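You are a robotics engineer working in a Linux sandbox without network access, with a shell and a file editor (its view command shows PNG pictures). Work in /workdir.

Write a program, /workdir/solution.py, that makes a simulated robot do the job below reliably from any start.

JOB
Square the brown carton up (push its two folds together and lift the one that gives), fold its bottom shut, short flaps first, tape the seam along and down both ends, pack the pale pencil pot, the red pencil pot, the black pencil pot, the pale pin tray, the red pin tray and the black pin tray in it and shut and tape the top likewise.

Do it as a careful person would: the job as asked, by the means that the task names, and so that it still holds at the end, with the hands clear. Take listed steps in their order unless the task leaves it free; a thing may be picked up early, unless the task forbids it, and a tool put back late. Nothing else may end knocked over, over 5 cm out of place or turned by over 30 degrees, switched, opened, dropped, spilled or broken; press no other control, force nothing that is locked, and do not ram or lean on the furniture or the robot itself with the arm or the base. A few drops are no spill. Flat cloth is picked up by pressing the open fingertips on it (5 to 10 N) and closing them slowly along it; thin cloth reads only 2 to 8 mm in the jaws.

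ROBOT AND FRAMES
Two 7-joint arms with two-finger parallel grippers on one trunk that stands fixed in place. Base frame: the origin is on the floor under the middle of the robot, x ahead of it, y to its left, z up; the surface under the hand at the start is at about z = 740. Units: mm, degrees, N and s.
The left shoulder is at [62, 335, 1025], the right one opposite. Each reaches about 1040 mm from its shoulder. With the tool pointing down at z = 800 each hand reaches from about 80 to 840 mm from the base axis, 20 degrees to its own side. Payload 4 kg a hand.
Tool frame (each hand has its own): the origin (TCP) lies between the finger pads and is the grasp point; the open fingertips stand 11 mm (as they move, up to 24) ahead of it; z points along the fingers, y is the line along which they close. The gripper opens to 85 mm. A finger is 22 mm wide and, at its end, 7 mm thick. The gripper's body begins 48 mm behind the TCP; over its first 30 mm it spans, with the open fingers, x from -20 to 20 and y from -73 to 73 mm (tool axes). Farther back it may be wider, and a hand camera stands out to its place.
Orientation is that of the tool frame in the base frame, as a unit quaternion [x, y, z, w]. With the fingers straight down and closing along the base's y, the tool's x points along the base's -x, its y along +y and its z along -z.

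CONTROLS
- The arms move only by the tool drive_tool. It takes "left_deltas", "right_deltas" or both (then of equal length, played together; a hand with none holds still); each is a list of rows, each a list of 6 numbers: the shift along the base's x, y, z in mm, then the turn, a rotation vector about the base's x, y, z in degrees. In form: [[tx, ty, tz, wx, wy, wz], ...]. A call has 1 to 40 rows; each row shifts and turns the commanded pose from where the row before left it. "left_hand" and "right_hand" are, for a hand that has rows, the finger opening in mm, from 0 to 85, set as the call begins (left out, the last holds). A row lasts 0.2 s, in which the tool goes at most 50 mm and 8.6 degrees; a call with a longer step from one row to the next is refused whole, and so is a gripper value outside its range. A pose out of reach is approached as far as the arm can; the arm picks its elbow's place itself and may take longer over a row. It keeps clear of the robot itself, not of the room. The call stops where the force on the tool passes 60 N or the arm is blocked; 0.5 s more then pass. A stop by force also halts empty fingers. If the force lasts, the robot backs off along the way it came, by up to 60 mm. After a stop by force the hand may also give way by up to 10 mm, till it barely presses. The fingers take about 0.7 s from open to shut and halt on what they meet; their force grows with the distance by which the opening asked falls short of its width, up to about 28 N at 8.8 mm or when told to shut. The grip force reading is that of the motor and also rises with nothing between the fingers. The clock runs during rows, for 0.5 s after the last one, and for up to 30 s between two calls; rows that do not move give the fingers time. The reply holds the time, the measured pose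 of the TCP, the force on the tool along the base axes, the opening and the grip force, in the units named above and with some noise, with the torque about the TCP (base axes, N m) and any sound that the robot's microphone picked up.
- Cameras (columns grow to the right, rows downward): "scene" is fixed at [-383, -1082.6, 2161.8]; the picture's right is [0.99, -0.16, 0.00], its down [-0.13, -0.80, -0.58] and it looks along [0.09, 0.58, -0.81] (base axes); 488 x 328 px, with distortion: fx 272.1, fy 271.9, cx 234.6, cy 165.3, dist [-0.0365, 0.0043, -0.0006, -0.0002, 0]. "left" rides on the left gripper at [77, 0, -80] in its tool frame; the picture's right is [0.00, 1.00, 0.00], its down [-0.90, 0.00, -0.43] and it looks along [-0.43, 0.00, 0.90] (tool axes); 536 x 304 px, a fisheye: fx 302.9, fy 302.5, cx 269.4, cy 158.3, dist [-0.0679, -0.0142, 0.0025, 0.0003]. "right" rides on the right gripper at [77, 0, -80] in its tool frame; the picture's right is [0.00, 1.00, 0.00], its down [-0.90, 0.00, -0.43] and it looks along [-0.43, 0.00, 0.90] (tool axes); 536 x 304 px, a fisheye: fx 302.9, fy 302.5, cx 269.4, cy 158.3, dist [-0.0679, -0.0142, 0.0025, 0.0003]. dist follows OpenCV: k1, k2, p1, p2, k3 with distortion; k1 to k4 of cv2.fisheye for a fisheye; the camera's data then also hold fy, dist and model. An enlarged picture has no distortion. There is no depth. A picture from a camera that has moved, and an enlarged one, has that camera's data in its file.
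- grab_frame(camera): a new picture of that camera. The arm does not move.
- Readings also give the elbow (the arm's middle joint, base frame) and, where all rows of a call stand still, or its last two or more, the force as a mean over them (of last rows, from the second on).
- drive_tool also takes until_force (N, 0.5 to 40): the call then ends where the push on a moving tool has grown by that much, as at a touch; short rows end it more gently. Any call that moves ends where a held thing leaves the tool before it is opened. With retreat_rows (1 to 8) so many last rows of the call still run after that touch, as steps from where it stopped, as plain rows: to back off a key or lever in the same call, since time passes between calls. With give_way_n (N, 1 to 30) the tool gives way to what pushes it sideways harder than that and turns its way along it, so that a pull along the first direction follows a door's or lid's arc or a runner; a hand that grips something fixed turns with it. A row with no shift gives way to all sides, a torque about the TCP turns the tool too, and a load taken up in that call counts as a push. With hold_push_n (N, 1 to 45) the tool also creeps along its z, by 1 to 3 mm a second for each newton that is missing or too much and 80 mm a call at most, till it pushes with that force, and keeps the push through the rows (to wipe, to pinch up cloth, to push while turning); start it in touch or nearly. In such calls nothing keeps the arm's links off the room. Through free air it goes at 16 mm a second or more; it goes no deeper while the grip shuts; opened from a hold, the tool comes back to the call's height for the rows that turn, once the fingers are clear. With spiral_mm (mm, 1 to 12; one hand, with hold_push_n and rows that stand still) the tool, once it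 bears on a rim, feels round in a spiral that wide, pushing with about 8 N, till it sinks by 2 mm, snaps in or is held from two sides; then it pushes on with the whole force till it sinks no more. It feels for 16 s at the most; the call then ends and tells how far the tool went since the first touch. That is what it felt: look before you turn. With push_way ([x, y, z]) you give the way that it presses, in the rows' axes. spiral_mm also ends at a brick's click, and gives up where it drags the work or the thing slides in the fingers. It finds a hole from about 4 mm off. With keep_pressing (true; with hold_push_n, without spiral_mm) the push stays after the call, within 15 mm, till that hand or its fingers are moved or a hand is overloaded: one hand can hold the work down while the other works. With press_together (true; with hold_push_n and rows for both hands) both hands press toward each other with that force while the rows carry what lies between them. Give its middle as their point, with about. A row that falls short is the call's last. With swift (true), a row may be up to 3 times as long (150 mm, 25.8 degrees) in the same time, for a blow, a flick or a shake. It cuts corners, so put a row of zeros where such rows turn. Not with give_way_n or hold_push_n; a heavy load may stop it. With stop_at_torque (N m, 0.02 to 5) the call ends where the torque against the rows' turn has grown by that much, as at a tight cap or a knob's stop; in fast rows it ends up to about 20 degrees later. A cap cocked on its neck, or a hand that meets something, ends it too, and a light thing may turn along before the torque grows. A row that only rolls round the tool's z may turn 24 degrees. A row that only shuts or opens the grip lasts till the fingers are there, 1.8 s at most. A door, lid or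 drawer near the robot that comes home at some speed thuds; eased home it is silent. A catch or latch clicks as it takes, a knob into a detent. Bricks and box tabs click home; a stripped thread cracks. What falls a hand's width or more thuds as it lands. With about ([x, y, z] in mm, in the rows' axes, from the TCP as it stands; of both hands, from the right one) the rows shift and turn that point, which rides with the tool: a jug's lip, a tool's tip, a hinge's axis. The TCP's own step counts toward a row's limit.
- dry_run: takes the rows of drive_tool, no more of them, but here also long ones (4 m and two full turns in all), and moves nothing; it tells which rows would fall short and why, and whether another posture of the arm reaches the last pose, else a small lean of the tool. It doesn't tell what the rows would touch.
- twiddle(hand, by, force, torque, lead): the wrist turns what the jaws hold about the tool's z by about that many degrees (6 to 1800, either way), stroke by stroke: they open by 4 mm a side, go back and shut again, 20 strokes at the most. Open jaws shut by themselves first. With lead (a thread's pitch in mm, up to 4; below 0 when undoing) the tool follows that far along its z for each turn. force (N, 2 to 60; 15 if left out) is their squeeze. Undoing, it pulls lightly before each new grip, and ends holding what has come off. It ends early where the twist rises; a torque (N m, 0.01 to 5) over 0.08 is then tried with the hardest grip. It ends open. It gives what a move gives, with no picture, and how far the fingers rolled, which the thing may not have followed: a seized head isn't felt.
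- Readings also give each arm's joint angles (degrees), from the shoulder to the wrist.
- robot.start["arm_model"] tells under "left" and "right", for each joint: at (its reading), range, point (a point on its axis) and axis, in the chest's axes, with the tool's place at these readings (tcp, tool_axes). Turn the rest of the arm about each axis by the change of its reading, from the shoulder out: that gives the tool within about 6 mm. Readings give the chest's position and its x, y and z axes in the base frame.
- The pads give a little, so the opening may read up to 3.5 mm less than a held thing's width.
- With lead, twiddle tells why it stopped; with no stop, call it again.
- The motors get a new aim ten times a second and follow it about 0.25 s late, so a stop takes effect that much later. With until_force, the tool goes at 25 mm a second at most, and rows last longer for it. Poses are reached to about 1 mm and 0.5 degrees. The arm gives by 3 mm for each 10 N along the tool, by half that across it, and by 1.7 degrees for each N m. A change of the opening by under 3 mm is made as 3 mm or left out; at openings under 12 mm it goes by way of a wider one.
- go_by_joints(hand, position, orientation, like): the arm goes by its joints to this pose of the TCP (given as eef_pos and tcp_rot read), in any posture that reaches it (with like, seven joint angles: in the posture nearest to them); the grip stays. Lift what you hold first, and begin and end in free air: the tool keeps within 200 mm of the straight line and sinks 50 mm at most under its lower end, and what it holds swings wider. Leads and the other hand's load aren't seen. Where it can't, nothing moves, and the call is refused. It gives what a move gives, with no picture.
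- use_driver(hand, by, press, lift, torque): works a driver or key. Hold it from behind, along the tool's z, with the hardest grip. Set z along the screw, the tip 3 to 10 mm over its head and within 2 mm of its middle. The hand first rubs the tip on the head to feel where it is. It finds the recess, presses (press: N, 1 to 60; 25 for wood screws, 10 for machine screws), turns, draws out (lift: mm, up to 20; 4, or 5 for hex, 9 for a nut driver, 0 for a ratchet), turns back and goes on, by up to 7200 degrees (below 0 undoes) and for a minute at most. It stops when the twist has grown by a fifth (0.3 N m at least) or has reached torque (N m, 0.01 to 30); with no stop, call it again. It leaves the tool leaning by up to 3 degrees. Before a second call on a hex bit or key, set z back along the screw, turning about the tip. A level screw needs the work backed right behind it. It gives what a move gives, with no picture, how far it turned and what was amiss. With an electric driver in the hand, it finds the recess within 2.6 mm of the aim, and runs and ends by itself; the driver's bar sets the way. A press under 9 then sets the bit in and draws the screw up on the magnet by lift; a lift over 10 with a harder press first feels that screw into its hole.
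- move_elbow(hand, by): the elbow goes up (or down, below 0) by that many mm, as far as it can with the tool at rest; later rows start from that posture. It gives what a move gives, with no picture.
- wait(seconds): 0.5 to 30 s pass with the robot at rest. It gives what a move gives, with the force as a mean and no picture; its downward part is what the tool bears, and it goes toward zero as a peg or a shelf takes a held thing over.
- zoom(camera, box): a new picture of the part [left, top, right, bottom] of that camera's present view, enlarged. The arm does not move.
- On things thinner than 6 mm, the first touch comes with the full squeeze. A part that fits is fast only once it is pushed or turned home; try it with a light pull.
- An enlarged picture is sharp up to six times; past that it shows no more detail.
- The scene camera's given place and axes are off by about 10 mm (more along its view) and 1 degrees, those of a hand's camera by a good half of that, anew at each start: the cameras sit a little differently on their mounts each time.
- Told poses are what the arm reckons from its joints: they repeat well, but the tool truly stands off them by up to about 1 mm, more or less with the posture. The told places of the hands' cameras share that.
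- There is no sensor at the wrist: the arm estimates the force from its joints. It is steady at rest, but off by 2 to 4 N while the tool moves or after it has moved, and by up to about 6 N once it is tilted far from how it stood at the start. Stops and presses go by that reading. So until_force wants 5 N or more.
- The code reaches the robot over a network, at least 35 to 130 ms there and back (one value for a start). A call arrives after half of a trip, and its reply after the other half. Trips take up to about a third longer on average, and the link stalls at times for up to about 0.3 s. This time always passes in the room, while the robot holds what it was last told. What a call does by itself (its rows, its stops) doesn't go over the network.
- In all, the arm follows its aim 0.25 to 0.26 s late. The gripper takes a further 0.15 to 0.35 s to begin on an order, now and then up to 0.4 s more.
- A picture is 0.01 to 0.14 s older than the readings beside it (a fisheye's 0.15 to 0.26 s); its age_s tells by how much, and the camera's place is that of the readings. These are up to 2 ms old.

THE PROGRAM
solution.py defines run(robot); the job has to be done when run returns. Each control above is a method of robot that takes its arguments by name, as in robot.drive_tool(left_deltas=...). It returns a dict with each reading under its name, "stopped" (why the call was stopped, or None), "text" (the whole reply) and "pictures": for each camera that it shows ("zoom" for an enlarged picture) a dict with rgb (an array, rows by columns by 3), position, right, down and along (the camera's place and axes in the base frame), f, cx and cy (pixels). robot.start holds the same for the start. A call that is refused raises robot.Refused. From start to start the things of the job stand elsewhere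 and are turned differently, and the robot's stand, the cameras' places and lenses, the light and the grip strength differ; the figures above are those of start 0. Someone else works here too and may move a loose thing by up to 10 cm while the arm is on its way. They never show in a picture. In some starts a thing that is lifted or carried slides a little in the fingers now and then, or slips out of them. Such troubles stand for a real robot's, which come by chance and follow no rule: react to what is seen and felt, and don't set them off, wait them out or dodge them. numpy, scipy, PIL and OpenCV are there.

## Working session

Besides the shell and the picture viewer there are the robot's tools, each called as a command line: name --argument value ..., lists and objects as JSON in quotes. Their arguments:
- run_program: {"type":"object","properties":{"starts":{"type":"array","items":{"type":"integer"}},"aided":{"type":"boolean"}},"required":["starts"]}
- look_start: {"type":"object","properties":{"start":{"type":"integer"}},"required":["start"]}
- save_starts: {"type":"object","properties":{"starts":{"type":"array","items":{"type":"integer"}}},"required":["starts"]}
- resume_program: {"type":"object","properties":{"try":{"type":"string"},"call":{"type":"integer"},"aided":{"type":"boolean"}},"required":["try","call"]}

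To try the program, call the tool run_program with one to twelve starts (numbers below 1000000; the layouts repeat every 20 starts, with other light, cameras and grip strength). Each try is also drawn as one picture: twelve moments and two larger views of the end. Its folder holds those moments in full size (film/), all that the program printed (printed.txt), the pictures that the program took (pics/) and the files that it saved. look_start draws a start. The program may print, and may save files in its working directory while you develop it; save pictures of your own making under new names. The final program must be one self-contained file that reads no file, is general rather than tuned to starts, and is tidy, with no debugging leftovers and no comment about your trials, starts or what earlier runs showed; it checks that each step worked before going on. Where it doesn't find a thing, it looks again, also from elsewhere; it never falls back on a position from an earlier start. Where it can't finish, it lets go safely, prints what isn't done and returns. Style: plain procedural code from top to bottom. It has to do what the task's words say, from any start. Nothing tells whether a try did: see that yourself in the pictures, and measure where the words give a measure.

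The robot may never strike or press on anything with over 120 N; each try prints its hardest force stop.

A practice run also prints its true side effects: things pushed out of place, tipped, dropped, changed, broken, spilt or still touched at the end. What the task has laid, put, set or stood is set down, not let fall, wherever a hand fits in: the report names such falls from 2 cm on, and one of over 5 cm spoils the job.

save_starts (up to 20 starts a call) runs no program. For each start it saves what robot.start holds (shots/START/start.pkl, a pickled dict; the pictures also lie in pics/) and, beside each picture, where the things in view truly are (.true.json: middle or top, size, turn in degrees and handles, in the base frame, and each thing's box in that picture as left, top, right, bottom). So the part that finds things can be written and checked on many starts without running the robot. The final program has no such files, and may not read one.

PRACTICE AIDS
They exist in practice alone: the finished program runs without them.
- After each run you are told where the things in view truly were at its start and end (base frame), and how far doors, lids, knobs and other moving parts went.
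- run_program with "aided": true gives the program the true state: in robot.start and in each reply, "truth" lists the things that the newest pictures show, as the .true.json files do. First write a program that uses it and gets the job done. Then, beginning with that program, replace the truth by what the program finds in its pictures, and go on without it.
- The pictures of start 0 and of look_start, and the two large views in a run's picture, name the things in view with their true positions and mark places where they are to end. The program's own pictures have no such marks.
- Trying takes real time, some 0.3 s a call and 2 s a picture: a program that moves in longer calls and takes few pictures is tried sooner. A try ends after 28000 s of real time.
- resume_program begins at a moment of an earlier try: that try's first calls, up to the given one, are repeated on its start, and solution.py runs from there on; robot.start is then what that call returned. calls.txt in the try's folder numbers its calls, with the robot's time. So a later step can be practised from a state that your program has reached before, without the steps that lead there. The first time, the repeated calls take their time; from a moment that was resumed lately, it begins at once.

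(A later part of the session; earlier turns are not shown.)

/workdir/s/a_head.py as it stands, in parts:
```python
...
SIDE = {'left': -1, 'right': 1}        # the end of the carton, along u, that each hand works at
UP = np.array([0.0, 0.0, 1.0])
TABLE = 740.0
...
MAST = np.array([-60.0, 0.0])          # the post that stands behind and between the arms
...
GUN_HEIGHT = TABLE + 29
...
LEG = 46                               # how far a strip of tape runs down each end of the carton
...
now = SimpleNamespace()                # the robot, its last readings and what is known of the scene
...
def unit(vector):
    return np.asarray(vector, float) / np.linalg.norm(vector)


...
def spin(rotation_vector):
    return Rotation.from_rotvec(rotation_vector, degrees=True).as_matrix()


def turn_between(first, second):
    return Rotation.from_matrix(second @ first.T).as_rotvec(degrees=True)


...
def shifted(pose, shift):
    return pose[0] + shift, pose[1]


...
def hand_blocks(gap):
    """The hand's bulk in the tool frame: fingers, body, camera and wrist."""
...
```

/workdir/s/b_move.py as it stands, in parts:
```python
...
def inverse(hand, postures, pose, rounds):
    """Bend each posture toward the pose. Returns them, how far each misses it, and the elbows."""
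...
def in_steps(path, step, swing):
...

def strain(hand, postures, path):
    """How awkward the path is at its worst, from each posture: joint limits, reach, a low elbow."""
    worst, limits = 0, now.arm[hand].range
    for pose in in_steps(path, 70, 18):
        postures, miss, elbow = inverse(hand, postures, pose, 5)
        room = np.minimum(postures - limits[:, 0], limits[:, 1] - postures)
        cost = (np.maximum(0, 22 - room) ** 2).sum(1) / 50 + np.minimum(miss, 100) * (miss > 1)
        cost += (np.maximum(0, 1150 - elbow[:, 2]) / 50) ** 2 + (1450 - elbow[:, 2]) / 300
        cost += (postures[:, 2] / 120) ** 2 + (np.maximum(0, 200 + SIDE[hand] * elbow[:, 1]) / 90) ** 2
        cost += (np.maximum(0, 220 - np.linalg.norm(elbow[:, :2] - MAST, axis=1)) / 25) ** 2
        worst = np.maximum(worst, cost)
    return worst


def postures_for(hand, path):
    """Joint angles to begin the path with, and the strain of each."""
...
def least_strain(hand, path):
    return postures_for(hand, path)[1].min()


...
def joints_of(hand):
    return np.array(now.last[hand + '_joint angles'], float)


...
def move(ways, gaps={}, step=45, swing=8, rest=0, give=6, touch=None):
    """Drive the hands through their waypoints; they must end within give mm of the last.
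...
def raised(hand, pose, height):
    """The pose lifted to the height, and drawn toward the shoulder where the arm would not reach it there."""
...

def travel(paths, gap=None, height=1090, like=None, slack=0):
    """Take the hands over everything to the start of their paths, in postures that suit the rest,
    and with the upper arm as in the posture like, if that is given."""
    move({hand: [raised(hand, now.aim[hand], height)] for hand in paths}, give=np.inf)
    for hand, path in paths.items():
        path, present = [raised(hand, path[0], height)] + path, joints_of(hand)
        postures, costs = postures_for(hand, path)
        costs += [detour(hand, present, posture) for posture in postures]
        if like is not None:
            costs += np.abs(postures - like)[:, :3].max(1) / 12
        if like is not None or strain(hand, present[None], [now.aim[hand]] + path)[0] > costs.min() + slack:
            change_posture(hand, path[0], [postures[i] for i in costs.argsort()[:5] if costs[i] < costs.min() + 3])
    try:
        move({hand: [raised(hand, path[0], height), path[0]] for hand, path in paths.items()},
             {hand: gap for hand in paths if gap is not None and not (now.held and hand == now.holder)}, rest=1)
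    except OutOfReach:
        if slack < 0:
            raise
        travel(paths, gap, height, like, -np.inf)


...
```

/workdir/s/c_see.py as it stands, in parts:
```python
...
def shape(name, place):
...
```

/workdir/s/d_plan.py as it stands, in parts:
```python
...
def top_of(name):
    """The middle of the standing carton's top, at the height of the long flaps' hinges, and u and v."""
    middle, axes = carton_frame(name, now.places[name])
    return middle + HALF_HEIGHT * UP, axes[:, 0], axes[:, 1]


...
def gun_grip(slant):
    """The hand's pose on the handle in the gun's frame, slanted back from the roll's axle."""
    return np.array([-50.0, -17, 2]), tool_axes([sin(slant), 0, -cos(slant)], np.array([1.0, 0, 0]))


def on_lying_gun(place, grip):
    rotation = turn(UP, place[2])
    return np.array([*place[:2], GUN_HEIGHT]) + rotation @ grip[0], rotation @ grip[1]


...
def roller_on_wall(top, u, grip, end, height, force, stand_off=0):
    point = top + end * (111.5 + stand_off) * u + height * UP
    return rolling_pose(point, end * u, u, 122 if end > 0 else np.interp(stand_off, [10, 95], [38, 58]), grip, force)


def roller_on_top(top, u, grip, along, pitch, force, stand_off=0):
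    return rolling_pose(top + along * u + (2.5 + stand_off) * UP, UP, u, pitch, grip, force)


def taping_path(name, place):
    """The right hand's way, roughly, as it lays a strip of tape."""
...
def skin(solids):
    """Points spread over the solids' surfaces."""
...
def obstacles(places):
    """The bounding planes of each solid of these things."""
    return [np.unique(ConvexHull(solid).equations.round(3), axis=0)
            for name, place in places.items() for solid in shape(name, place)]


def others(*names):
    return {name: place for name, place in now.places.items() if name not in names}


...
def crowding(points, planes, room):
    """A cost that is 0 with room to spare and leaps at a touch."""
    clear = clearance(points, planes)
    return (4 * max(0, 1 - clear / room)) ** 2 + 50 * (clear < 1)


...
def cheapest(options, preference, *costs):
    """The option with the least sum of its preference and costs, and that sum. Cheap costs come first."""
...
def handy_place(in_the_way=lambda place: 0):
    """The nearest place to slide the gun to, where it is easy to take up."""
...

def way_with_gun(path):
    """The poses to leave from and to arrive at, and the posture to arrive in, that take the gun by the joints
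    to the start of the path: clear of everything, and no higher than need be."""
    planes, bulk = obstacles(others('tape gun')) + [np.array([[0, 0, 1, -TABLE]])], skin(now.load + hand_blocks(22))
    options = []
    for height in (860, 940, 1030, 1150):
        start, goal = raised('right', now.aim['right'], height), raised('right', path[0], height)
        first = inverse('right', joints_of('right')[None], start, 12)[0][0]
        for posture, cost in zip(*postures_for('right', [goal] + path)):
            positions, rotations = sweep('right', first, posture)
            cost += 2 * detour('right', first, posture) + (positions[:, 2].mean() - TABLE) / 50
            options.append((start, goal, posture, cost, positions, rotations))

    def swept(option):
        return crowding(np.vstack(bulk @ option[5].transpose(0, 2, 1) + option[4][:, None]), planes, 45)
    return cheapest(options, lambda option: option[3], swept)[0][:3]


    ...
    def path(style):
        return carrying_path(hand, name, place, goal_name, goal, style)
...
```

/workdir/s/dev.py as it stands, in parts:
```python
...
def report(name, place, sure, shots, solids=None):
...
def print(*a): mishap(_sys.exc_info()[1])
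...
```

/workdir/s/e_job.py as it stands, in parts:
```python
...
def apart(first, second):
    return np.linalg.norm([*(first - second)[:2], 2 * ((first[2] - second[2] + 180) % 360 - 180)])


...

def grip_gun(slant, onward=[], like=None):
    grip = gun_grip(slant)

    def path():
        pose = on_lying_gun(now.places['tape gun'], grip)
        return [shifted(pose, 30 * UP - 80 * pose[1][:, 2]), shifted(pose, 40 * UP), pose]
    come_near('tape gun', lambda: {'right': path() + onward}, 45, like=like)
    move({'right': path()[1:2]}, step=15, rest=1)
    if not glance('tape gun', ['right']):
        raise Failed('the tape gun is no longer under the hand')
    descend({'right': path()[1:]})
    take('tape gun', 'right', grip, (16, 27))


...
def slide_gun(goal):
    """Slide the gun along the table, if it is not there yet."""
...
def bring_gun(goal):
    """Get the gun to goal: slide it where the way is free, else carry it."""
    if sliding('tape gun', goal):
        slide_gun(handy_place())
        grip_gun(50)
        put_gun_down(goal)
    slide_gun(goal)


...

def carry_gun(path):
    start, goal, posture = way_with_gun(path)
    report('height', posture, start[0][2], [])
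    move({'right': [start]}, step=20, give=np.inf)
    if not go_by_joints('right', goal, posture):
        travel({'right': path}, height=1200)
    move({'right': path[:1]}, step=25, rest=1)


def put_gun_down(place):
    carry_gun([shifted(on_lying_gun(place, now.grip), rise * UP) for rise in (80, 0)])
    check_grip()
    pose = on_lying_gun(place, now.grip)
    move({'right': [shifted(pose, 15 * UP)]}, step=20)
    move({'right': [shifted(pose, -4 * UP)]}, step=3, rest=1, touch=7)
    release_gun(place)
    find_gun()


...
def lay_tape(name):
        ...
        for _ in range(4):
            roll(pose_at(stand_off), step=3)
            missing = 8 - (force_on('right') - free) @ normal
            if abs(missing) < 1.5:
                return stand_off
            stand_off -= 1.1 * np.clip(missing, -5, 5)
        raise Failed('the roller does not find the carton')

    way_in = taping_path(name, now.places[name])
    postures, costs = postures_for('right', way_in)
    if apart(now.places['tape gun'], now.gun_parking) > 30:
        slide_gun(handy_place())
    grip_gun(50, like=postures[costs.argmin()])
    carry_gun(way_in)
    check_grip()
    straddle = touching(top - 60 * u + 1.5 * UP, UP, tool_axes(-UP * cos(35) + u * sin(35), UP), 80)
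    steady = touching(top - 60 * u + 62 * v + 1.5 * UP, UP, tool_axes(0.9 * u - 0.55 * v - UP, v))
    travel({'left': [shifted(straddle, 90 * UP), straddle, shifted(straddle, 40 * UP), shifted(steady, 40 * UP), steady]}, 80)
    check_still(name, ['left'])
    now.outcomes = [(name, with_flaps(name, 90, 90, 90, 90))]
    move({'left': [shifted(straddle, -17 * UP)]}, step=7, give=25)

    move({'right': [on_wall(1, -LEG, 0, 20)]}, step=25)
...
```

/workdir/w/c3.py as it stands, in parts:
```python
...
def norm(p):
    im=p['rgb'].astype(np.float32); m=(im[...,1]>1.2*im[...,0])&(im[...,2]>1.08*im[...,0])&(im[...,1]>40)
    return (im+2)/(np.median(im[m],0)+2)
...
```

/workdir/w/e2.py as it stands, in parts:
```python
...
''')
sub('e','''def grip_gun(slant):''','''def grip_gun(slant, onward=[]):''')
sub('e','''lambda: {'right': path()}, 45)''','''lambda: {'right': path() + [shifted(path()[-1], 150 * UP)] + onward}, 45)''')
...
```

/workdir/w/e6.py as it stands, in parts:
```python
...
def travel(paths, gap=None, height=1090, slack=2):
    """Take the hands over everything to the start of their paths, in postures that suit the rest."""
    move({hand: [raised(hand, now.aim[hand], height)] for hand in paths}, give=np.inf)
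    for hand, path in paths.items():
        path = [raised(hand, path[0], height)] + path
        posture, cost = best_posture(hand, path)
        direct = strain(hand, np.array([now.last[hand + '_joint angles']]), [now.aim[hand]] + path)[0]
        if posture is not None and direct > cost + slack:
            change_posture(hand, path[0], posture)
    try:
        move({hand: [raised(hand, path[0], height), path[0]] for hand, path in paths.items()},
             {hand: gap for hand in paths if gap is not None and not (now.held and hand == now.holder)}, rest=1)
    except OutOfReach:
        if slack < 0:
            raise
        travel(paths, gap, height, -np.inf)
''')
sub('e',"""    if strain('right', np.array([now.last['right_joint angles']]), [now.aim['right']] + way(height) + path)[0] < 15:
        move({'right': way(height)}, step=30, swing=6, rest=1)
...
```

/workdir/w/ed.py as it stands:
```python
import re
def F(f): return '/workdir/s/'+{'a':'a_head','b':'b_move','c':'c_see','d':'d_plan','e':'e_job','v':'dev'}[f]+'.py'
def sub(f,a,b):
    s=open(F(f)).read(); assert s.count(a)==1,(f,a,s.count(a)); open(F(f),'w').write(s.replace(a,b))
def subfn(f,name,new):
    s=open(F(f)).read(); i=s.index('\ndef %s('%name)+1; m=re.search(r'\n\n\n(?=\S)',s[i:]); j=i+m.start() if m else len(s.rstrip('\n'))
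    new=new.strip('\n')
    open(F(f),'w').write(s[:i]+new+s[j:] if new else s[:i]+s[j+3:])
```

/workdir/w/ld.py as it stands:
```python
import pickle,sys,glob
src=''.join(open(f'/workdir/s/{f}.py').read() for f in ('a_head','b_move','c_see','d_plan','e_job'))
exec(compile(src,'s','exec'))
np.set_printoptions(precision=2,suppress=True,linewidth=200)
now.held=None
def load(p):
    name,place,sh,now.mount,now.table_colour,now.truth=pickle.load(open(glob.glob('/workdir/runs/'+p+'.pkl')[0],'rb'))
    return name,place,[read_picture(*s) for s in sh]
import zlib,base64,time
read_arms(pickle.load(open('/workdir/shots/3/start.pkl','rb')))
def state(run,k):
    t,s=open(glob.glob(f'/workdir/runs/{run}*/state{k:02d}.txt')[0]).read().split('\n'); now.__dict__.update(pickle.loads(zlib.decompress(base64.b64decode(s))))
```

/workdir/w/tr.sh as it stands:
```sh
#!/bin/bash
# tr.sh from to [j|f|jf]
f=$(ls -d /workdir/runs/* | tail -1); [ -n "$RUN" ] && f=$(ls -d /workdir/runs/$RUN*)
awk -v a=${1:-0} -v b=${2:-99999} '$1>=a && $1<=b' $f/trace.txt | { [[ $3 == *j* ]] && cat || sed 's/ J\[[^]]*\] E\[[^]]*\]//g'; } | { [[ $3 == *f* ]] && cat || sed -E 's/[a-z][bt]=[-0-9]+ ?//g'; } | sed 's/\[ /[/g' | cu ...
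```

```bash
cd /workdir/w; cp -r ../s ../s_bak4; cat > e1.py <<'E'
exec(open('ed.py').read())
subfn('d','way_with_gun','''
def way_with_gun(start, path, strain_of):
    """Waypoints that take the gun from start on to the path: clear of everything, no higher than need be,
    and turning it the way round that suits the arm."""
    planes, grip = obstacles(others('tape gun')) + [np.array([[0, 0, 1, -TABLE]])], gun_grip(50)
    bulk = skin(hand_blocks(22) + [(solid - GUN_HEIGHT * UP - grip[0]) @ grip[1] for solid in shape('tape gun', (0, 0, 0))])
    ways = []
    for height in (860, 900, 940, 990, 1060, 1150):
        first, last = raised('right', start, height), raised('right', path[0], height)
        short = turn_between(first[1], last[1])
        ways += [[(first[0] + share * (last[0] - first[0]), spin(share * rotation_vector) @ first[1])
                  for share in np.linspace(0, 1, 13)] for rotation_vector in (short, short - 360 * unit(short))]
    return cheapest(ways, lambda way: (way[6][0][2] - TABLE) / 50,
                    lambda way: crowding(np.vstack([bulk @ rotation.T + position for position, rotation in way]), planes, 40),
                    lambda way: strain_of([start] + way + path))[0]
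''')
subfn('e','carry_gun','''
def carry_gun(path):
    way = way_with_gun(now.aim['right'], path, lambda poses: strain('right', joints_of('right')[None], poses)[0])
    report('height', joints_of('right'), way[6][0][2], [])
    move({'right': way + path[:1]}, step=20, swing=7, rest=1)
''')
sub('e',"def grip_gun(slant, onward=[], like=None):","def grip_gun(slant, onward=[]):")
sub('e',"path() + onward}, 45, like=like)","path() + onward}, 45)")
sub('e','''    way_in = taping_path(name, now.places[name])
    postures, costs = postures_for('right', way_in)
    if apart(now.places['tape gun'], now.gun_parking) > 30:
        slide_gun(handy_place())
    grip_gun(50, like=postures[costs.argmin()])
    carry_gun(way_in)
''','''    if apart(now.places['tape gun'], now.gun_parking) > 30:
        slide_gun(handy_place())
    lift_gun(taping_path(name, now.places[name]))
''')
sub('e','''def put_gun_down(place):
    carry_gun([shifted(on_lying_gun(place, now.grip), rise * UP) for rise in (80, 0)])
''','''def lift_gun(path):
    """Take the gun up, in a posture that suits all that follows, and carry it to the start of the path."""
    start = on_lying_gun(now.places['tape gun'], gun_grip(50))
    grip_gun(50, way_with_gun(start, path, lambda poses: least_strain('right', poses)) + path)
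    carry_gun(path)


def landing(place):
    return [shifted(on_lying_gun(place, gun_grip(50)), rise * UP) for rise in (80, 0)]


def put_gun_down(place):
    carry_gun(landing(place))
''')
sub('e','''        grip_gun(50)
        put_gun_down(goal)''','''        lift_gun(landing(goal))
        put_gun_down(goal)''')
sub('b',"def travel(paths, gap=None, height=1090, like=None, slack=0):","def travel(paths, gap=None, height=1090, slack=0):")
sub('b','''in postures that suit the rest,
    and with the upper arm as in the posture like, if that is given."""''','''in postures that suit the rest."""''')
sub('b','''        if like is not None:
            costs += np.abs(postures - like)[:, :3].max(1) / 12
        if like is not None or strain''','''        if strain''')
sub('b',"travel(paths, gap, height, like, -np.inf)","travel(paths, gap, height, -np.inf)")
E
python3 e1.py; cat > t2.py <<'E'
exec(open('ld.py').read())
def follow(J,path,show=None):
    J=J[None]; lo=hi=J[0]; out=[]
    for pose in in_steps(path,20,6):
        J,miss,el=inverse('right',J,pose,4); lo=np.minimum(lo,J[0]); hi=np.maximum(hi,J[0])
    return J[0],lo,hi
for run in sys.argv[1:]:
  for k,name in ((5,'inverted carton'),(15,'upright carton')):
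    try: state(run,k)
    except IndexError: continue
    t=time.time(); path=taping_path(name,now.places[name]); start=on_lying_gun(now.places['tape gun'],gun_grip(50))
    way=way_with_gun(start,path,lambda p:least_strain('right',p))
    app=[shifted(start,30*UP-80*start[1][:,2]),shifted(start,40*UP),start]
    full=[raised('right',app[0],1090)]+app+way+path
    P,c=postures_for('right',full); J=P[c.argmin()]
    print(run,k,now.places['tape gun'].round(),now.places[name][:3].round(),'h',way[0][0][2].round(),'turn',round(12*np.linalg.norm(turn_between(way[0][1],way[1][1]))),'cost',np.sort(c)[:3].round(1),'%.0fs'%(time.time()-t))
    Jg,_,_=follow(J,full[:4]); Jt,lo,hi=follow(Jg,[start]+way+path[:1]); Je,lo2,hi2=follow(Jt,path)
    top,u,v=top_of(name); back=[roller_on_wall(top,u,gun_grip(50),-1,-LEG,0,95),roller_on_wall(top,u,gun_grip(50),-1,50,0,70)]
    Jb,_,_=follow(Je,path[-1:]+back); mid=[roller_on_top(top,u,gun_grip(50),170,100,0,35)]
    w1=way_with_gun(back[-1],mid,lambda p:strain('right',Jb[None],p)[0]); Jm,_,_=follow(Jb,back[-1:]+w1+mid)
    L=landing(now.gun_parking); w2=way_with_gun(mid[0],L,lambda p:strain('right',Jm[None],p)[0]); Jl,_,_=follow(Jm,mid+w2+L)
    print('   grip',Jg.round(),'tape',Jt.round(),'end',Je.round()); print('   mid',Jm.round(),'land',Jl.round(),'h',w2[-1][0][2].round(),'turn',round(12*np.linalg.norm(turn_between(w2[0][1],w2[1][1]))), strain('right',Jm[None],mid+w2+L))
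E
python3 t2.py 071_start9 071_start13 071_start3 071_start11 071_start14 071_start12
```

```text
071_start9 5 [ 480. -563.   15.] [ 458. -276.  -73.] h 860.0 turn 159 cost [10.3 13.6 17.1] 1s
   grip [  75.  -71.  126.  125. -152.    0. -114.] tape [  98.  -79.   63.   73. -132.  -86.    2.] end [ 101.   30.   31.  109. -129.  -67.  -65.]
   mid [  94.  -62.   57.   90. -128.  -78.   -8.] land [  75.  -71.  126.  125. -150.   -0. -116.] h 940.0 turn 174 [2.21]
071_start9 15 [ 483. -565.   15.] [ 434. -223.  -71.] h 940.0 turn 161 cost [14.1 14.1 18.1] 1s
   grip [-102.   72.  -55.  122. -104.   -2. -164.] tape [ -78.   93. -122.   87. -118.  -84.   -7.] end [  54.   52.  -50.  105. -104. -107.  -96.]
   mid [ -67.   84. -142.  105. -102.  -97.  -30.] land [-110.  112.  -96.  122.  -81.  -57. -172.] h 1150.0 turn 176 [41.91]
071_start13 5 [ 490. -546.   15.] [ 418. -336.  -84.] h 1150.0 turn 152 cost [6.4 7.9 8.4] 1s
   grip [  78.  -69.  128.  127. -145.    4. -123.] tape [  84.  -84.   55.   80. -128.  -90.   -4.] end [  91.   29.   23.  109. -130.  -74.  -70.]
   mid [  82.  -67.   47.   95. -124.  -85.  -15.] land [  78.  -69.  128.  127. -140.    4. -128.] h 1150.0 turn 167 [4.15]
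071_start13 15 [ 489. -549.   15.] [ 489. -176.  -60.] h 860.0 turn 168 cost [10.  10.4 11.3] 1s
   grip [ -99.   70.  -53.  124. -155.    4. -116.] tape [ -61.   85. -110.   69. -126.  -79.    6.] end [  52.   51.  -51.  108.  -96. -103.  -91.]
   mid [ -62.   73. -119.   91. -112.  -76.  -12.] land [ -98.   68.  -50.  124. -128.    6. -143.] h 1150.0 turn 183 [1.96]
071_start3 5 [ 392. -608.   15.] [ 441. -347.  -91.] h 860.0 turn 147 cost [7.9 9.4 9.7] 2s
   grip [  57.  -76.  119.  122. -145.  -18. -110.] tape [  76.  -80.   61.   86. -132.  -81.   -6.] end [  83.   33.   25.  101. -132.  -74.  -65.]
   mid [  74.  -60.   53.   98. -129.  -76.  -16.] land [  57.  -75.  120.  122. -149.  -17. -107.] h 990.0 turn 162 [4.42]
071_start11 5 [ 393. -670.   10.] [ 418. -336.  -83.] h 940.0 turn 156 cost [5.2 5.9 6.6] 1s
   grip [  56.  -78.  117.  115. -143.  -21. -114.] tape [  83.  -82.   59.   79. -131.  -88.   -1.] end [  86.   28.   15.  110. -128.  -77.  -73.]
   mid [  79.  -64.   51.   95. -128.  -81.  -10.] land [  56.  -78.  117.  115. -145.  -21. -113.] h 990.0 turn 171 [2.48]
071_start11 15 [ 395. -670.   10.] [ 443. -319.  -80.] h 860.0 turn 157 cost [19.1 22.2 22.4] 1s
   grip [-125.   98.  -85.  112. -107.  -44. -145.] tape [ -87.   94. -126.   81. -116.  -89.   -4.] end [  42.   50.  -51.  111. -105. -106.  -99.]
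   mid [ -79.   85. -141.  101. -103.  -97.  -24.] land [-124.  112. -100.  112.  -96.  -62. -150.] h 1150.0 turn 173 [34.71]
071_start14 5 [ 485. -582.   22.] [ 415. -334.  -83.] h 1150.0 turn 147 cost [5.7 7.5 7.9] 1s
   grip [  73.  -77.  118.  115. -142.  -17. -119.] tape [  84.  -84.   55.   81. -128.  -90.   -4.] end [  90.   28.   20.  110. -129.  -76.  -71.]
   mid [  81.  -67.   47.   96. -125.  -84.  -14.] land [  72.  -77.  118.  115. -141.  -17. -120.] h 1150.0 turn 163 [4.46]
071_start14 15 [ 487. -581.   22.] [ 429. -315.  -80.] h 860.0 turn 149 cost [22.3 22.4 27.2] 1s
   grip [  73.  -76.  119.  115. -148.  -16. -113.] tape [  84.  -87.   67.   86. -128.  -80.    2.] end [  97.   40.   29.  113. -132.  -61.  -76.]
   mid [  86.  -76.   51.  105. -116.  -80.  -18.] land [  71.  -80.  115.  115. -132.  -19. -128.] h 1150.0 turn 165 [2.9]
071_start12 5 [ 442. -663.   11.] [ 416. -339.  -82.] h 940.0 turn 155 cost [4.8 5.8 6.2] 1s
   grip [  63.  -78.  117.  113. -141.  -18. -120.] tape [  84.  -82.   58.   78. -130.  -89.   -0.] end [  87.   27.   16.  112. -127.  -77.  -73.]
   mid [  80.  -65.   51.   94. -128.  -82.  -10.] land [  64.  -76.  119.  114. -144.  -16. -118.] h 1060.0 turn 171 [3.25]
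```

```bash
cd /workdir/w; cat > e1.py <<'E'
exec(open('ed.py').read())
sub('e','''    grip_gun(50, way_with_gun(start, path, lambda poses: least_strain('right', poses)) + path)
''','''    way = way_with_gun(start, path, lambda poses: least_strain('right', poses))
    grip_gun(50, way + path + way[::-1] + [start])
''')
E
python3 e1.py; sed -i "s/+app+way+path$/+app+way+path+way[::-1]+[start]/" t2.py; python3 t2.py 071_start9 071_start13 071_start11 071_start14 | grep -A2 " 15 \["
```

```text
071_start9 15 [ 483. -565.   15.] [ 434. -223.  -71.] h 940.0 turn 161 cost [24.5 24.5 25.3] 1s
   grip [ 75. -71. 126. 124.  -1.   0.  95.] tape [ 92. -78.  79.  90.  41.  67. 187.] end [ 92.  40.  11. 106.  55.  72. 100.]
   mid [ 87. -56.  70. 107.  45.  56. 175.] land [ 75. -71. 126. 125.   2.   0.  92.] h 1150.0 turn 176 [12.07]
--
071_start13 15 [ 489. -549.   15.] [ 489. -176.  -60.] h 860.0 turn 168 cost [27.4 28.4 32.9] 1s
   grip [-108.   92.  -77.  124.  -78.  -30. -184.] tape [ -59.   90. -121.   69. -116.  -86.    2.] end [  50.   54.  -56.  108.  -93. -108.  -91.]
   mid [ -56.   80. -129.   91. -103.  -87.  -17.] land [-109.   95.  -80.  124.  -78.  -35. -182.] h 1150.0 turn 183 [29.11]
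--
071_start11 15 [ 395. -670.   10.] [ 443. -319.  -80.] h 860.0 turn 157 cost [22.2 22.4 27.1] 1s
   grip [-124.   89.  -75.  111.   61.   33.   44.] tape [ -88.   92. -121.   81.   61.   86.  178.] end [ 42.  50. -50. 111.  75. 105.  81.]
   mid [ -87.   77. -129.  101.   69.   84.  161.] land [-124.   89.  -75.  112.   61.   33.   44.] h 1150.0 turn 173 [6.95]
--
071_start14 15 [ 487. -581.   22.] [ 429. -315.  -80.] h 860.0 turn 149 cost [22.4 27.2 27.9] 1s
   grip [ 73. -76. 119. 115.  33.  16.  67.] tape [ 84. -87.  67.  86.  52.  80. 182.] end [ 97.  40.  30. 113.  48.  61. 104.]
   mid [ 86. -76.  51. 105.  64.  80. 162.] land [ 71. -80. 115. 115.  48.  20.  52.] h 1150.0 turn 165 [3.7]
```

```bash
cd /workdir/w; cat > e1.py <<'E'
exec(open('ed.py').read())
subfn('b','strain','''
def strain(hand, postures, path):
    """How awkward the path is from each posture: joint limits, reach and the elbow's place, each at its worst."""
    worst, limits = 0, now.arm[hand].range
    for pose in in_steps(path, 70, 18):
        postures, miss, elbow = inverse(hand, postures, pose, 5)
        room = np.minimum(postures - limits[:, 0], limits[:, 1] - postures)
        worst = np.maximum(worst, np.column_stack([
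            np.maximum(0, 22 - room) ** 2 / 50, np.minimum(miss, 100) * (miss > 1), (postures[:, 2] / 120) ** 2,
            (np.maximum(0, 1150 - elbow[:, 2]) / 50) ** 2 + (1450 - elbow[:, 2]) / 300,
            (np.maximum(0, 200 + SIDE[hand] * elbow[:, 1]) / 90) ** 2,
            (np.maximum(0, 220 - np.linalg.norm(elbow[:, :2] - MAST, axis=1)) / 25) ** 2]))
    return worst.sum(1)
''')
E
python3 e1.py; python3 t2.py 071_start9 071_start13 071_start11 071_start14 071_start3 071_start12
```

```text
071_start9 5 [ 480. -563.   15.] [ 458. -276.  -73.] h 1150.0 turn 159 cost [28.4 31.8 32.4] 2s
   grip [  75.  -71.  126.  125. -144.    0. -122.] tape [  99.  -82.   59.   73. -128.  -88.   -0.] end [ 107.   32.   40.  110. -132.  -63.  -62.]
   mid [  97.  -66.   52.   90. -122.  -83.  -11.] land [  75.  -71.  126.  125. -136.   -0. -130.] h 1150.0 turn 174 [4.41]
071_start9 15 [ 483. -565.   15.] [ 434. -223.  -71.] h 940.0 turn 161 cost [44.9 50.7 50.8] 2s
   grip [ 75. -71. 126. 124.  -9.   0. 102.] tape [ 92. -75.  82.  90.  37.  65. 190.] end [ 86.  40.   2. 106.  59.  76.  97.]
   mid [ 84. -50.  75. 107.  36.  50. 183.] land [ 75. -71. 126. 125. -10.   0. 104.] h 1150.0 turn 176 [21.29]
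071_start13 5 [ 490. -546.   15.] [ 418. -336.  -84.] h 1150.0 turn 152 cost [20.3 23.1 24. ] 2s
   grip [  78.  -69.  129.  127. -136.    5. -132.] tape [  85.  -86.   52.   80. -125.  -92.   -6.] end [  95.   30.   29.  109. -132.  -72.  -68.]
   mid [  84.  -69.   44.   95. -121.  -89.  -17.] land [  79.  -68.  130.  127. -128.    5. -140.] h 1150.0 turn 167 [2.89]
071_start13 15 [ 489. -549.   15.] [ 489. -176.  -60.] h 900.0 turn 168 cost [48.4 52.2 53.6] 2s
   grip [-100.   71.  -54.  124.    6.   -3.   84.] tape [ -63.   81. -103.   69.   46.   75.  190.] end [ 53.  50. -49. 108.  84. 102.  90.]
   mid [ -64.   69. -114.   91.   63.   71.  170.] land [-99.  69. -52. 124.  36.  -4.  53.] h 1150.0 turn 183 [9.95]
071_start11 5 [ 393. -670.   10.] [ 418. -336.  -83.] h 860.0 turn 156 cost [18.7 20.4 20.7] 2s
   grip [  54.  -82.  112.  115. -132.  -25. -125.] tape [  84.  -83.   56.   79. -129.  -90.   -3.] end [  90.   28.   20.  110. -129.  -75.  -71.]
   mid [  81.  -66.   49.   95. -125.  -84.  -13.] land [  55.  -80.  115.  115. -138.  -23. -118.] h 1150.0 turn 171 [6.]
071_start11 15 [ 395. -670.   10.] [ 443. -319.  -80.] h 860.0 turn 157 cost [45.  50.5 52.3] 1s
   grip [-125.   98.  -85.  111.   73.   44.   35.] tape [ -87.   94. -126.   81.   64.   89.  176.] end [ 42.  50. -51. 111.  75. 106.  81.]
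   mid [ -79.   85. -141.  101.   77.   97.  156.] land [-124.  112. -100.  112.   84.   62.   30.] h 1150.0 turn 173 [36.62]
071_start14 5 [ 485. -582.   22.] [ 415. -334.  -83.] h 860.0 turn 147 cost [17.1 17.2 19. ] 2s
   grip [  70.  -83.  111.  115. -123.  -23. -136.] tape [  85.  -85.   53.   81. -127.  -91.   -5.] end [  92.   29.   24.  110. -130.  -74.  -70.]
   mid [  83.  -68.   45.   96. -123.  -87.  -16.] land [  72.  -79.  116.  115. -134.  -19. -126.] h 1150.0 turn 163 [4.28]
071_start14 15 [ 487. -581.   22.] [ 429. -315.  -80.] h 1060.0 turn 149 cost [47.3 55.9 56.7] 1s
   grip [ 76. -72. 124. 115.   9.  14.  88.] tape [ 82. -81.  75.  86.  44.  74. 188.] end [ 83.  37.   9. 112.  56.  71.  96.]
   mid [ 77. -64.  64. 106.  51.  65. 173.] land [ 75. -73. 124. 115.  14.  14.  84.] h 1150.0 turn 165 [12.12]
071_start3 5 [ 392. -608.   15.] [ 441. -347.  -91.] h 860.0 turn 147 cost [16.8 19.1 21.7] 2s
   grip [  57.  -76.  119.  122. -145.  -18. -110.] tape [  76.  -80.   61.   86. -132.  -81.   -6.] end [  83.   33.   25.  101. -132.  -74.  -65.]
   mid [  74.  -60.   53.   98. -129.  -76.  -16.] land [  57.  -75.  120.  122. -149.  -17. -107.] h 990.0 turn 162 [5.35]
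071_start12 5 [ 442. -663.   11.] [ 416. -339.  -82.] h 900.0 turn 155 cost [18.8 19.5 20.1] 1s
   grip [  62.  -81.  114.  113. -130.  -21. -130.] tape [  85.  -84.   55.   78. -128.  -91.   -2.] end [  91.   27.   21.  112. -129.  -75.  -72.]
   mid [  83.  -67.   48.   94. -125.  -85.  -12.] land [  63.  -78.  116.  114. -136.  -18. -125.] h 1150.0 turn 171 [4.32]
```

```bash
cd /workdir/w; cat > q.py <<'E'
exec(open('ld.py').read().replace("exec(compile(src","src=src.replace('    return worst.sum(1)','    now.worst=worst; return worst.sum(1)'); exec(compile(src"))
np.set_printoptions(precision=1,suppress=True,linewidth=200)
for run,k,name in (('071_start14',15,'upright carton'),('071_start14',5,'inverted carton')):
    state(run,k)
    path=taping_path(name,now.places[name]); start=on_lying_gun(now.places['tape gun'],gun_grip(50))
    way=way_with_gun(start,path,lambda p:least_strain('right',p))
    app=[shifted(start,30*UP-80*start[1][:,2]),shifted(start,40*UP),start]
    for full in ([raised('right',app[0],1090)]+app+way+path+way[::-1]+[start],[raised('right',app[0],1090)]+app+way+path[:2],path):
        P,c=postures_for('right',full); print(len(P))
        for i in c.argsort()[:5]: print(P[i].round(),c[i].round(1),now.worst[i])
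E
python3 q.py
```

```text
102
[ 59. -42.  99.  96.  -6.  57.  74.] 47.3 [ 0.   0.   0.   7.9  0.   0.  31.8  0.   1.1  3.   1.8  1.6]
[ 60. -37. 106.  96. -15.  58.  82.] 55.9 [ 0.   0.   0.   7.4  0.   0.  44.5  0.   1.2  1.3  1.4  0. ]
[-121.   42.  -81.   96.   -6.   57.   74.] 56.7 [ 0.   0.   5.6  6.7  0.   0.  32.6  0.   2.   2.8  2.   5.2]
[  59.  -52.   86.   96. -169.  -57. -121.] 57.8 [ 0.   0.   0.   8.4  9.1  0.   0.   0.   1.   8.9  2.7 27.6]
[-114.   71. -116.   97.   42.   68.   31.] 58.7 [ 0.   0.   0.   6.4  0.   3.5 25.6  0.   1.3 21.   0.9  0. ]
102
[-61.  18.  18.  98. 125. -83. -63.] 0.6 [0.  0.  0.  0.  0.  0.  0.  0.  0.  0.6 0.  0. ]
[-68.  18.   8.  98. 127. -80. -64.] 0.6 [0.  0.  0.  0.  0.  0.  0.  0.  0.  0.6 0.  0. ]
[-57.  18.  24.  99. 124. -84. -62.] 0.6 [0.  0.  0.  0.  0.  0.  0.  0.  0.  0.6 0.  0. ]
[-77.  18.  -3.  98. 130. -78. -67.] 0.7 [0.  0.  0.  0.  0.  0.  0.  0.  0.1 0.6 0.  0. ]
[-47.  20.  37.  99. 121. -89. -59.] 0.7 [0.  0.  0.  0.  0.  0.  0.  0.  0.1 0.6 0.  0. ]
74
[  80.  -68.   93.   86. -157.  -64.   24.] 8.5 [0.  0.  0.  3.2 0.8 2.  0.  0.  0.6 0.9 0.9 0. ]
[  85.  -82.   74.   83. -134.  -75.    7.] 12.5 [0.  0.  0.  3.6 0.  0.  0.  0.  0.4 3.5 1.9 3.1]
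[ -95.   82. -106.   83. -134.  -75.    7.] 21.2 [0.  0.  2.5 2.5 0.  0.  0.  0.  1.9 3.4 2.1 8.8]
[-55.  38.  12.  85. 125. -83.  84.] 51.9 [ 0.   0.   0.   2.6  4.1  0.   0.   0.   0.6  1.2  5.9 37.5]
[-64.  38.  -3.  85. 133. -77.  79.] 55.8 [ 0.   0.   0.   2.5  0.   0.   0.   0.   0.5  4.1  6.6 42.2]
102
[  57.  -62.   73.  100. -153.  -61. -136.] 17.1 [0.  0.  0.  4.6 0.3 0.  0.  0.  1.  6.5 0.7 4. ]
[  60.  -58.   79.   97. -159.  -59. -131.] 17.2 [0.  0.  0.  4.5 3.5 0.  0.  0.  1.  5.3 0.6 2.3]
[-120.   58. -101.   97. -159.  -59. -131.] 19.0 [0.  0.  0.  3.4 1.3 0.  0.  0.  1.6 4.9 0.8 6.9]
[  62.  -65.   72.   97. -148.  -63. -141.] 19.9 [0.  0.  0.  4.6 0.  0.  0.  0.  1.  7.9 0.8 5.6]
[  59.  -54.   84.   97. -165.  -57. -125.] 20.5 [0.  0.  0.  4.5 9.2 0.  0.  0.  1.1 4.1 0.6 1. ]
102
[-61.  18.  18.  99. 125. -83. -62.] 0.6 [0.  0.  0.  0.  0.  0.  0.  0.  0.  0.6 0.  0. ]
[-68.  18.   9.  98. 127. -81. -64.] 0.6 [0.  0.  0.  0.  0.  0.  0.  0.  0.  0.6 0.  0. ]
[-57.  18.  24.  99. 124. -85. -61.] 0.6 [0.  0.  0.  0.  0.  0.  0.  0.  0.  0.6 0.  0. ]
[-77.  18.  -3.  98. 130. -78. -66.] 0.7 [0.  0.  0.  0.  0.  0.  0.  0.  0.1 0.6 0.  0. ]
[-47.  20.  38.  99. 121. -89. -59.] 0.7 [0.  0.  0.  0.  0.  0.  0.  0.  0.1 0.6 0.  0. ]
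74
[  83.  -76.   68.   78. -138.  -82.    4.] 2.4 [0.  0.  0.  0.1 0.  0.  0.  0.  0.3 1.6 0.4 0. ]
[  76.  -67.   82.   81. -154.  -75.   16.] 3.0 [0.  0.  0.  0.  0.5 0.9 0.  0.  0.5 0.8 0.2 0. ]
[  79.  -61.   93.   78. -164.  -72.   24.] 15.0 [0.  0.  0.  0.  7.  6.5 0.  0.  0.6 0.7 0.2 0. ]
[ -97.   76. -112.   78. -138.  -82.    4.] 18.5 [ 0.   0.  14.1  0.1  0.   0.   0.   0.   2.2  1.5  0.5  0.1]
[-63.  32.   6.  80. 130. -89.  74.] 43.5 [ 0.   0.   0.   0.   0.8  0.   0.   0.   0.4  1.5  6.3 34.4]
```

```bash
cd /workdir/w; sed -i "s/+app+way+path+way\[::-1\]+\[start\]$/+app+way+path/; s/way=way_with_gun(start,path,lambda p:least_strain('right',p))/whole=path; path=path[:-2]; way=way_with_gun(start,path,lambda p:least_strain('right',p))/" t2.py; sed -i "s/Je,lo2,hi2=follow(Jt,path)/Jh,lo2,hi2=follow(Jt,path); Je,_,_=follow(Jh,whole[-3:]); path=whole/; s/'end',Je.round()); print('   mid'.*/'half',Jh.round(),'end',Je.round())/" t2.py;  python3 t2.py 071_start9 071_start13 071_start11 071_start14 071_start3 071_start12;  RUN=071_start14 ./tr.sh 985 1100 j | grep -v " L\[" | cut -c1-110 | grep lay_tape
```

```text
071_start9 5 [ 480. -563.   15.] [ 458. -276.  -73.] h 860.0 turn 159 cost [ 9.5  9.5 10.3] 1s
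   grip [-102.   71.  -54.  122. -136.   -0. -133.] tape [ -78.   81. -121.   70. -126.  -88.   -0.] half [ -69.  -19. -123.  120. -123.  -55.  -57.] end [ -72.  -35. -132.  108. -136.  -58.  -56.]
071_start9 15 [ 483. -565.   15.] [ 434. -223.  -71.] h 940.0 turn 161 cost [19.1 23.7 23.8] 1s
   grip [-102.   72.  -55.  122. -104.   -2. -164.] tape [ -78.   93. -122.   87. -118.  -84.   -7.] half [  37.   37.  -56.  121. -105.  -99.  -94.] end [  54.   52.  -50.  105. -104. -107.  -96.]
071_start13 5 [ 490. -546.   15.] [ 418. -336.  -84.] h 1150.0 turn 152 cost [10.2 11.6 12.1] 1s
   grip [ -98.   69.  -51.  124. -138.    5. -133.] tape [ -92.   85. -127.   78. -124.  -91.   -5.] half [ -84.  -14. -139.  121. -122.  -67.  -64.] end [ -84.  -32. -145.  108. -133.  -68.  -64.]
071_start13 15 [ 489. -549.   15.] [ 489. -176.  -60.] h 990.0 turn 168 cost [11.3 12.7 14. ] 1s
   grip [ -98.   69.  -51.  124. -138.    5. -133.] tape [ -60.   88. -115.   69. -121.  -82.    4.] half [ 32.  39. -60. 122. -93. -97. -87.] end [  51.   52.  -53.  108.  -95. -106.  -91.]
071_start11 5 [ 393. -670.   10.] [ 418. -336.  -83.] h 940.0 turn 156 cost [7.6 7.6 8.7] 1s
   grip [-122.   82.  -68.  112. -133.  -25. -125.] tape [ -92.   83. -124.   77. -127.  -90.   -3.] half [ -88.  -12. -146.  122. -120.  -69.  -66.] end [ -87.  -30. -151.  109. -130.  -70.  -67.]
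071_start11 15 [ 395. -670.   10.] [ 443. -319.  -80.] h 860.0 turn 157 cost [19.6 21.7 22.8] 1s
   grip [-124.   89.  -75.  112. -119.  -33. -136.] tape [ -88.   92. -121.   81. -120.  -86.   -2.] half [  24.   34.  -57.  127. -105.  -96.  -95.] end [  42.   50.  -50.  111. -105. -105.  -99.]
071_start14 5 [ 485. -582.   22.] [ 415. -334.  -83.] h 1150.0 turn 147 cost [ 9.3 10.  10.3] 1s
   grip [-105.   80.  -65.  112. -134.  -19. -127.] tape [ -92.   85. -127.   78. -124.  -91.   -5.] half [ -84.  -13. -142.  122. -122.  -68.  -65.] end [ -85.  -31. -147.  108. -132.  -69.  -65.]
071_start14 15 [ 487. -581.   22.] [ 429. -315.  -80.] h 860.0 turn 149 cost [19.3 19.6 22.6] 1s
   grip [  73.  -76.  119.  115. -148.  -16. -113.] tape [  84.  -87.   67.   86. -128.  -80.    2.] half [  95.   24.   35.  129. -119.  -57.  -79.] end [  97.   40.   29.  113. -132.  -61.  -76.]
071_start3 5 [ 392. -608.   15.] [ 441. -347.  -91.] h 860.0 turn 147 cost [7.3 8.5 8.6] 1s
   grip [  55.  -81.  114.  122. -129.  -22. -126.] tape [  79.  -83.   56.   86. -127.  -85.   -9.] half [  89.   18.   39.  116. -125.  -68.  -62.] end [  89.   35.   34.  102. -136.  -71.  -61.]
071_start12 5 [ 442. -663.   11.] [ 416. -339.  -82.] h 900.0 turn 155 cost [7.8 7.9 7.9] 1s
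   grip [  63.  -80.  115.  113. -133.  -20. -127.] tape [  85.  -83.   56.   78. -129.  -90.   -2.] half [  87.    9.   23.  125. -121.  -74.  -69.] end [  90.   27.   19.  112. -128.  -75.  -72.]
986.6 lay_tape:60 R[383 -76 944] F[1 4 -3] g22 J[93 37 23 115 52 62 99] E[54 -77 1361] |lw=89 [511 -304 790] y
989.6 lay_tape:61 R[374 -27 973] F[2 -2 -4] g22 J[92 27 22 111 48 58 98] E[58 -139 1400] |lw=89 [511 -304 790]
994.6 lay_tape:65 R[376 -34 1059] F[3 -2 -5] g22 J[94 21 23 103 47 72 111] E[56 -178 1417] |lw=89 [511 -302 79
```

```bash
cd /workdir/w; cat > e1.py <<'E'
exec(open('ed.py').read())
sub('e',"def grip_gun(slant, onward=[]):","def grip_gun(slant, onward=[], like=None):")
sub('e',"path() + onward}, 45)","path() + onward}, 45, like=like)")
sub('b',"def travel(paths, gap=None, height=1090, slack=0):","def travel(paths, gap=None, height=1090, like=None, slack=0):")
sub('b','''in postures that suit the rest."""''','''in postures that suit the rest,
    and with the upper arm as in the posture like, if that is given."""''')
sub('b','''        if strain(hand, present''','''        if like is not None:
            costs += np.abs(postures - like)[:, :3].max(1) / 8
        if like is not None or strain(hand, present''')
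sub('b',"travel(paths, gap, height, -np.inf)","travel(paths, gap, height, like, -np.inf)")
subfn('e','lift_gun','''
def lift_gun(path):
    """Take the gun up, in a posture that suits all of the path, and carry it to its start."""
    postures, costs = postures_for('right', path)
    start = on_lying_gun(now.places['tape gun'], gun_grip(50))
    way = way_with_gun(start, path[:2], lambda poses: least_strain('right', poses))
    grip_gun(50, way + path[:2], postures[costs.argmin()])
    carry_gun(path[:2])
''')
E
python3 e1.py; cat > t2.py <<'E'
exec(open('ld.py').read())
def follow(J,path,show=None):
    J=J[None]; lo=hi=J[0]; out=[]
    for pose in in_steps(path,20,6):
        J,miss,el=inverse('right',J,pose,4); lo=np.minimum(lo,J[0]); hi=np.maximum(hi,J[0])
    return J[0],lo,hi
for run in sys.argv[1:]:
  for k,name in ((5,'inverted carton'),(15,'upright carton')):
    try: state(run,k)
    except IndexError: continue
    t=time.time(); path=taping_path(name,now.places[name]); start=on_lying_gun(now.places['tape gun'],gun_grip(50))
    P,c=postures_for('right',path); like=P[c.argmin()]
    way=way_with_gun(start,path[:2],lambda p:least_strain('right',p))
    app=[shifted(start,30*UP-80*start[1][:,2]),shifted(start,40*UP),start]
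    full=[raised('right',app[0],1090)]+app+way+path[:2]
    P,c=postures_for('right',full); c+=np.abs(P-like)[:,:3].max(1)/8; J=P[c.argmin()]
    Jg,_,_=follow(J,full[:4])
    way=way_with_gun(start,path[:2],lambda p:strain('right',Jg[None],p)[0])
    Jt,lo,hi=follow(Jg,[start]+way+path[:1])
    print(run,k,'h',way[0][0][2].round(),'turn',round(12*np.linalg.norm(turn_between(way[0][1],way[1][1]))),'cost',np.sort(c)[:4].round(1),'like',like.round())
    print('   app',J.round(),'grip',Jg.round(),'tape',Jt.round())
E
python3 t2.py 071_start9 071_start13 071_start11 071_start14 071_start3 071_start12
```

```text
071_start9 5 h 860.0 turn 201 cost [7.5 8.1 8.9 9.1] like [  94.  -70.   79.   73. -148.  -77.   13.]
   app [ 56. -62.  68. 107.  34.  55.  29.] grip [ 75. -71. 126. 125.  79.   0.  15.] tape [ 102.  -44.  133.   73.  -20.   75. -129.]
071_start9 15 h 860.0 turn 161 cost [13.8 14.8 15.7 15.9] like [  95.  -67.   95.   87. -158.  -60.   22.]
   app [ 87. -12. 158. 107. 130. -68. -71.] grip [ 92. -56. 154. 124.  91. -28.  -4.] tape [100. -46. 129.  90. 162. -59.  56.]
071_start13 5 h 860.0 turn 208 cost [6.3 7.  7.5 8.4] like [  83.  -76.   68.   78. -138.  -81.    4.]
   app [ 57. -61.  68. 109.  35.  53.  26.] grip [ 83. -64. 136. 127.  75. -12.  16.] tape [  83.  -41.  129.   80.  -20.   74. -127.]
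071_start13 15 h 990.0 turn 192 cost [10.6 11.2 11.5 12.3] like [ 117.  -67.  104.   69. -163.  -66.   28.]
   app [ 57. -61.  68. 109.  35.  53.  26.] grip [ 82. -64. 136. 127.  75. -12.  15.] tape [ 121.  -53.  134.   71.  -16.   66. -129.]
071_start11 5 h 860.0 turn 204 cost [ 7.5  7.6  8.2 11. ] like [  77.  -68.   81.   80. -153.  -76.   15.]
   app [ 44. -55.  84.  95.  13.  61.  59.] grip [ 56. -78. 117. 115.  37.  21.  66.] tape [  96.  -35.  153.   79.  -34.   81. -115.]
071_start11 15 h 860.0 turn 157 cost [17.4 18.3 18.5 18.5] like [  85.  -68.   96.   81. -158.  -64.   24.]
   app [  45.  -60.   78.   95. -159.  -63. -128.] grip [  55.  -82.  112.  115. -132.  -25. -125.] tape [  87.  -90.   62.   84. -124.  -83.   -0.]
071_start14 5 h 860.0 turn 213 cost [6.  6.3 6.4 7.6] like [  83.  -76.   68.   78. -138.  -82.    4.]
   app [ 59. -54.  84.  97.  15.  57.  55.] grip [ 73. -77. 118. 115.  38.  17.  61.] tape [  95.  -35.  153.   80.  -34.   80. -115.]
071_start14 15 h 990.0 turn 211 cost [5.6 5.7 5.9 7.2] like [  80.  -68.   93.   86. -157.  -64.   24.]
   app [ 59. -54.  84.  96.  15.  57.  55.] grip [ 73. -77. 118. 115.  38.  17.  61.] tape [  99.  -41.  152.   86.  -33.   70. -109.]
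071_start3 5 h 860.0 turn 213 cost [ 7.4  8.   8.7 10.8] like [  77.  -75.   69.   83. -138.  -76.   -0.]
   app [ 41. -53.  82. 101.   9.  61.  62.] grip [ 57. -76. 119. 122.  35.  18.  70.] tape [  91.  -32.  153.   85.  -37.   76. -115.]
071_start12 5 h 860.0 turn 205 cost [6.6 6.9 7.1 7.6] like [  78.  -69.   80.   78. -152.  -77.   15.]
   app [ 51. -55.  84.  95.  16.  57.  54.] grip [ 63. -78. 117. 113.  39.  18.  60.] tape [  97.  -36.  153.   77.  -33.   81. -116.]
```

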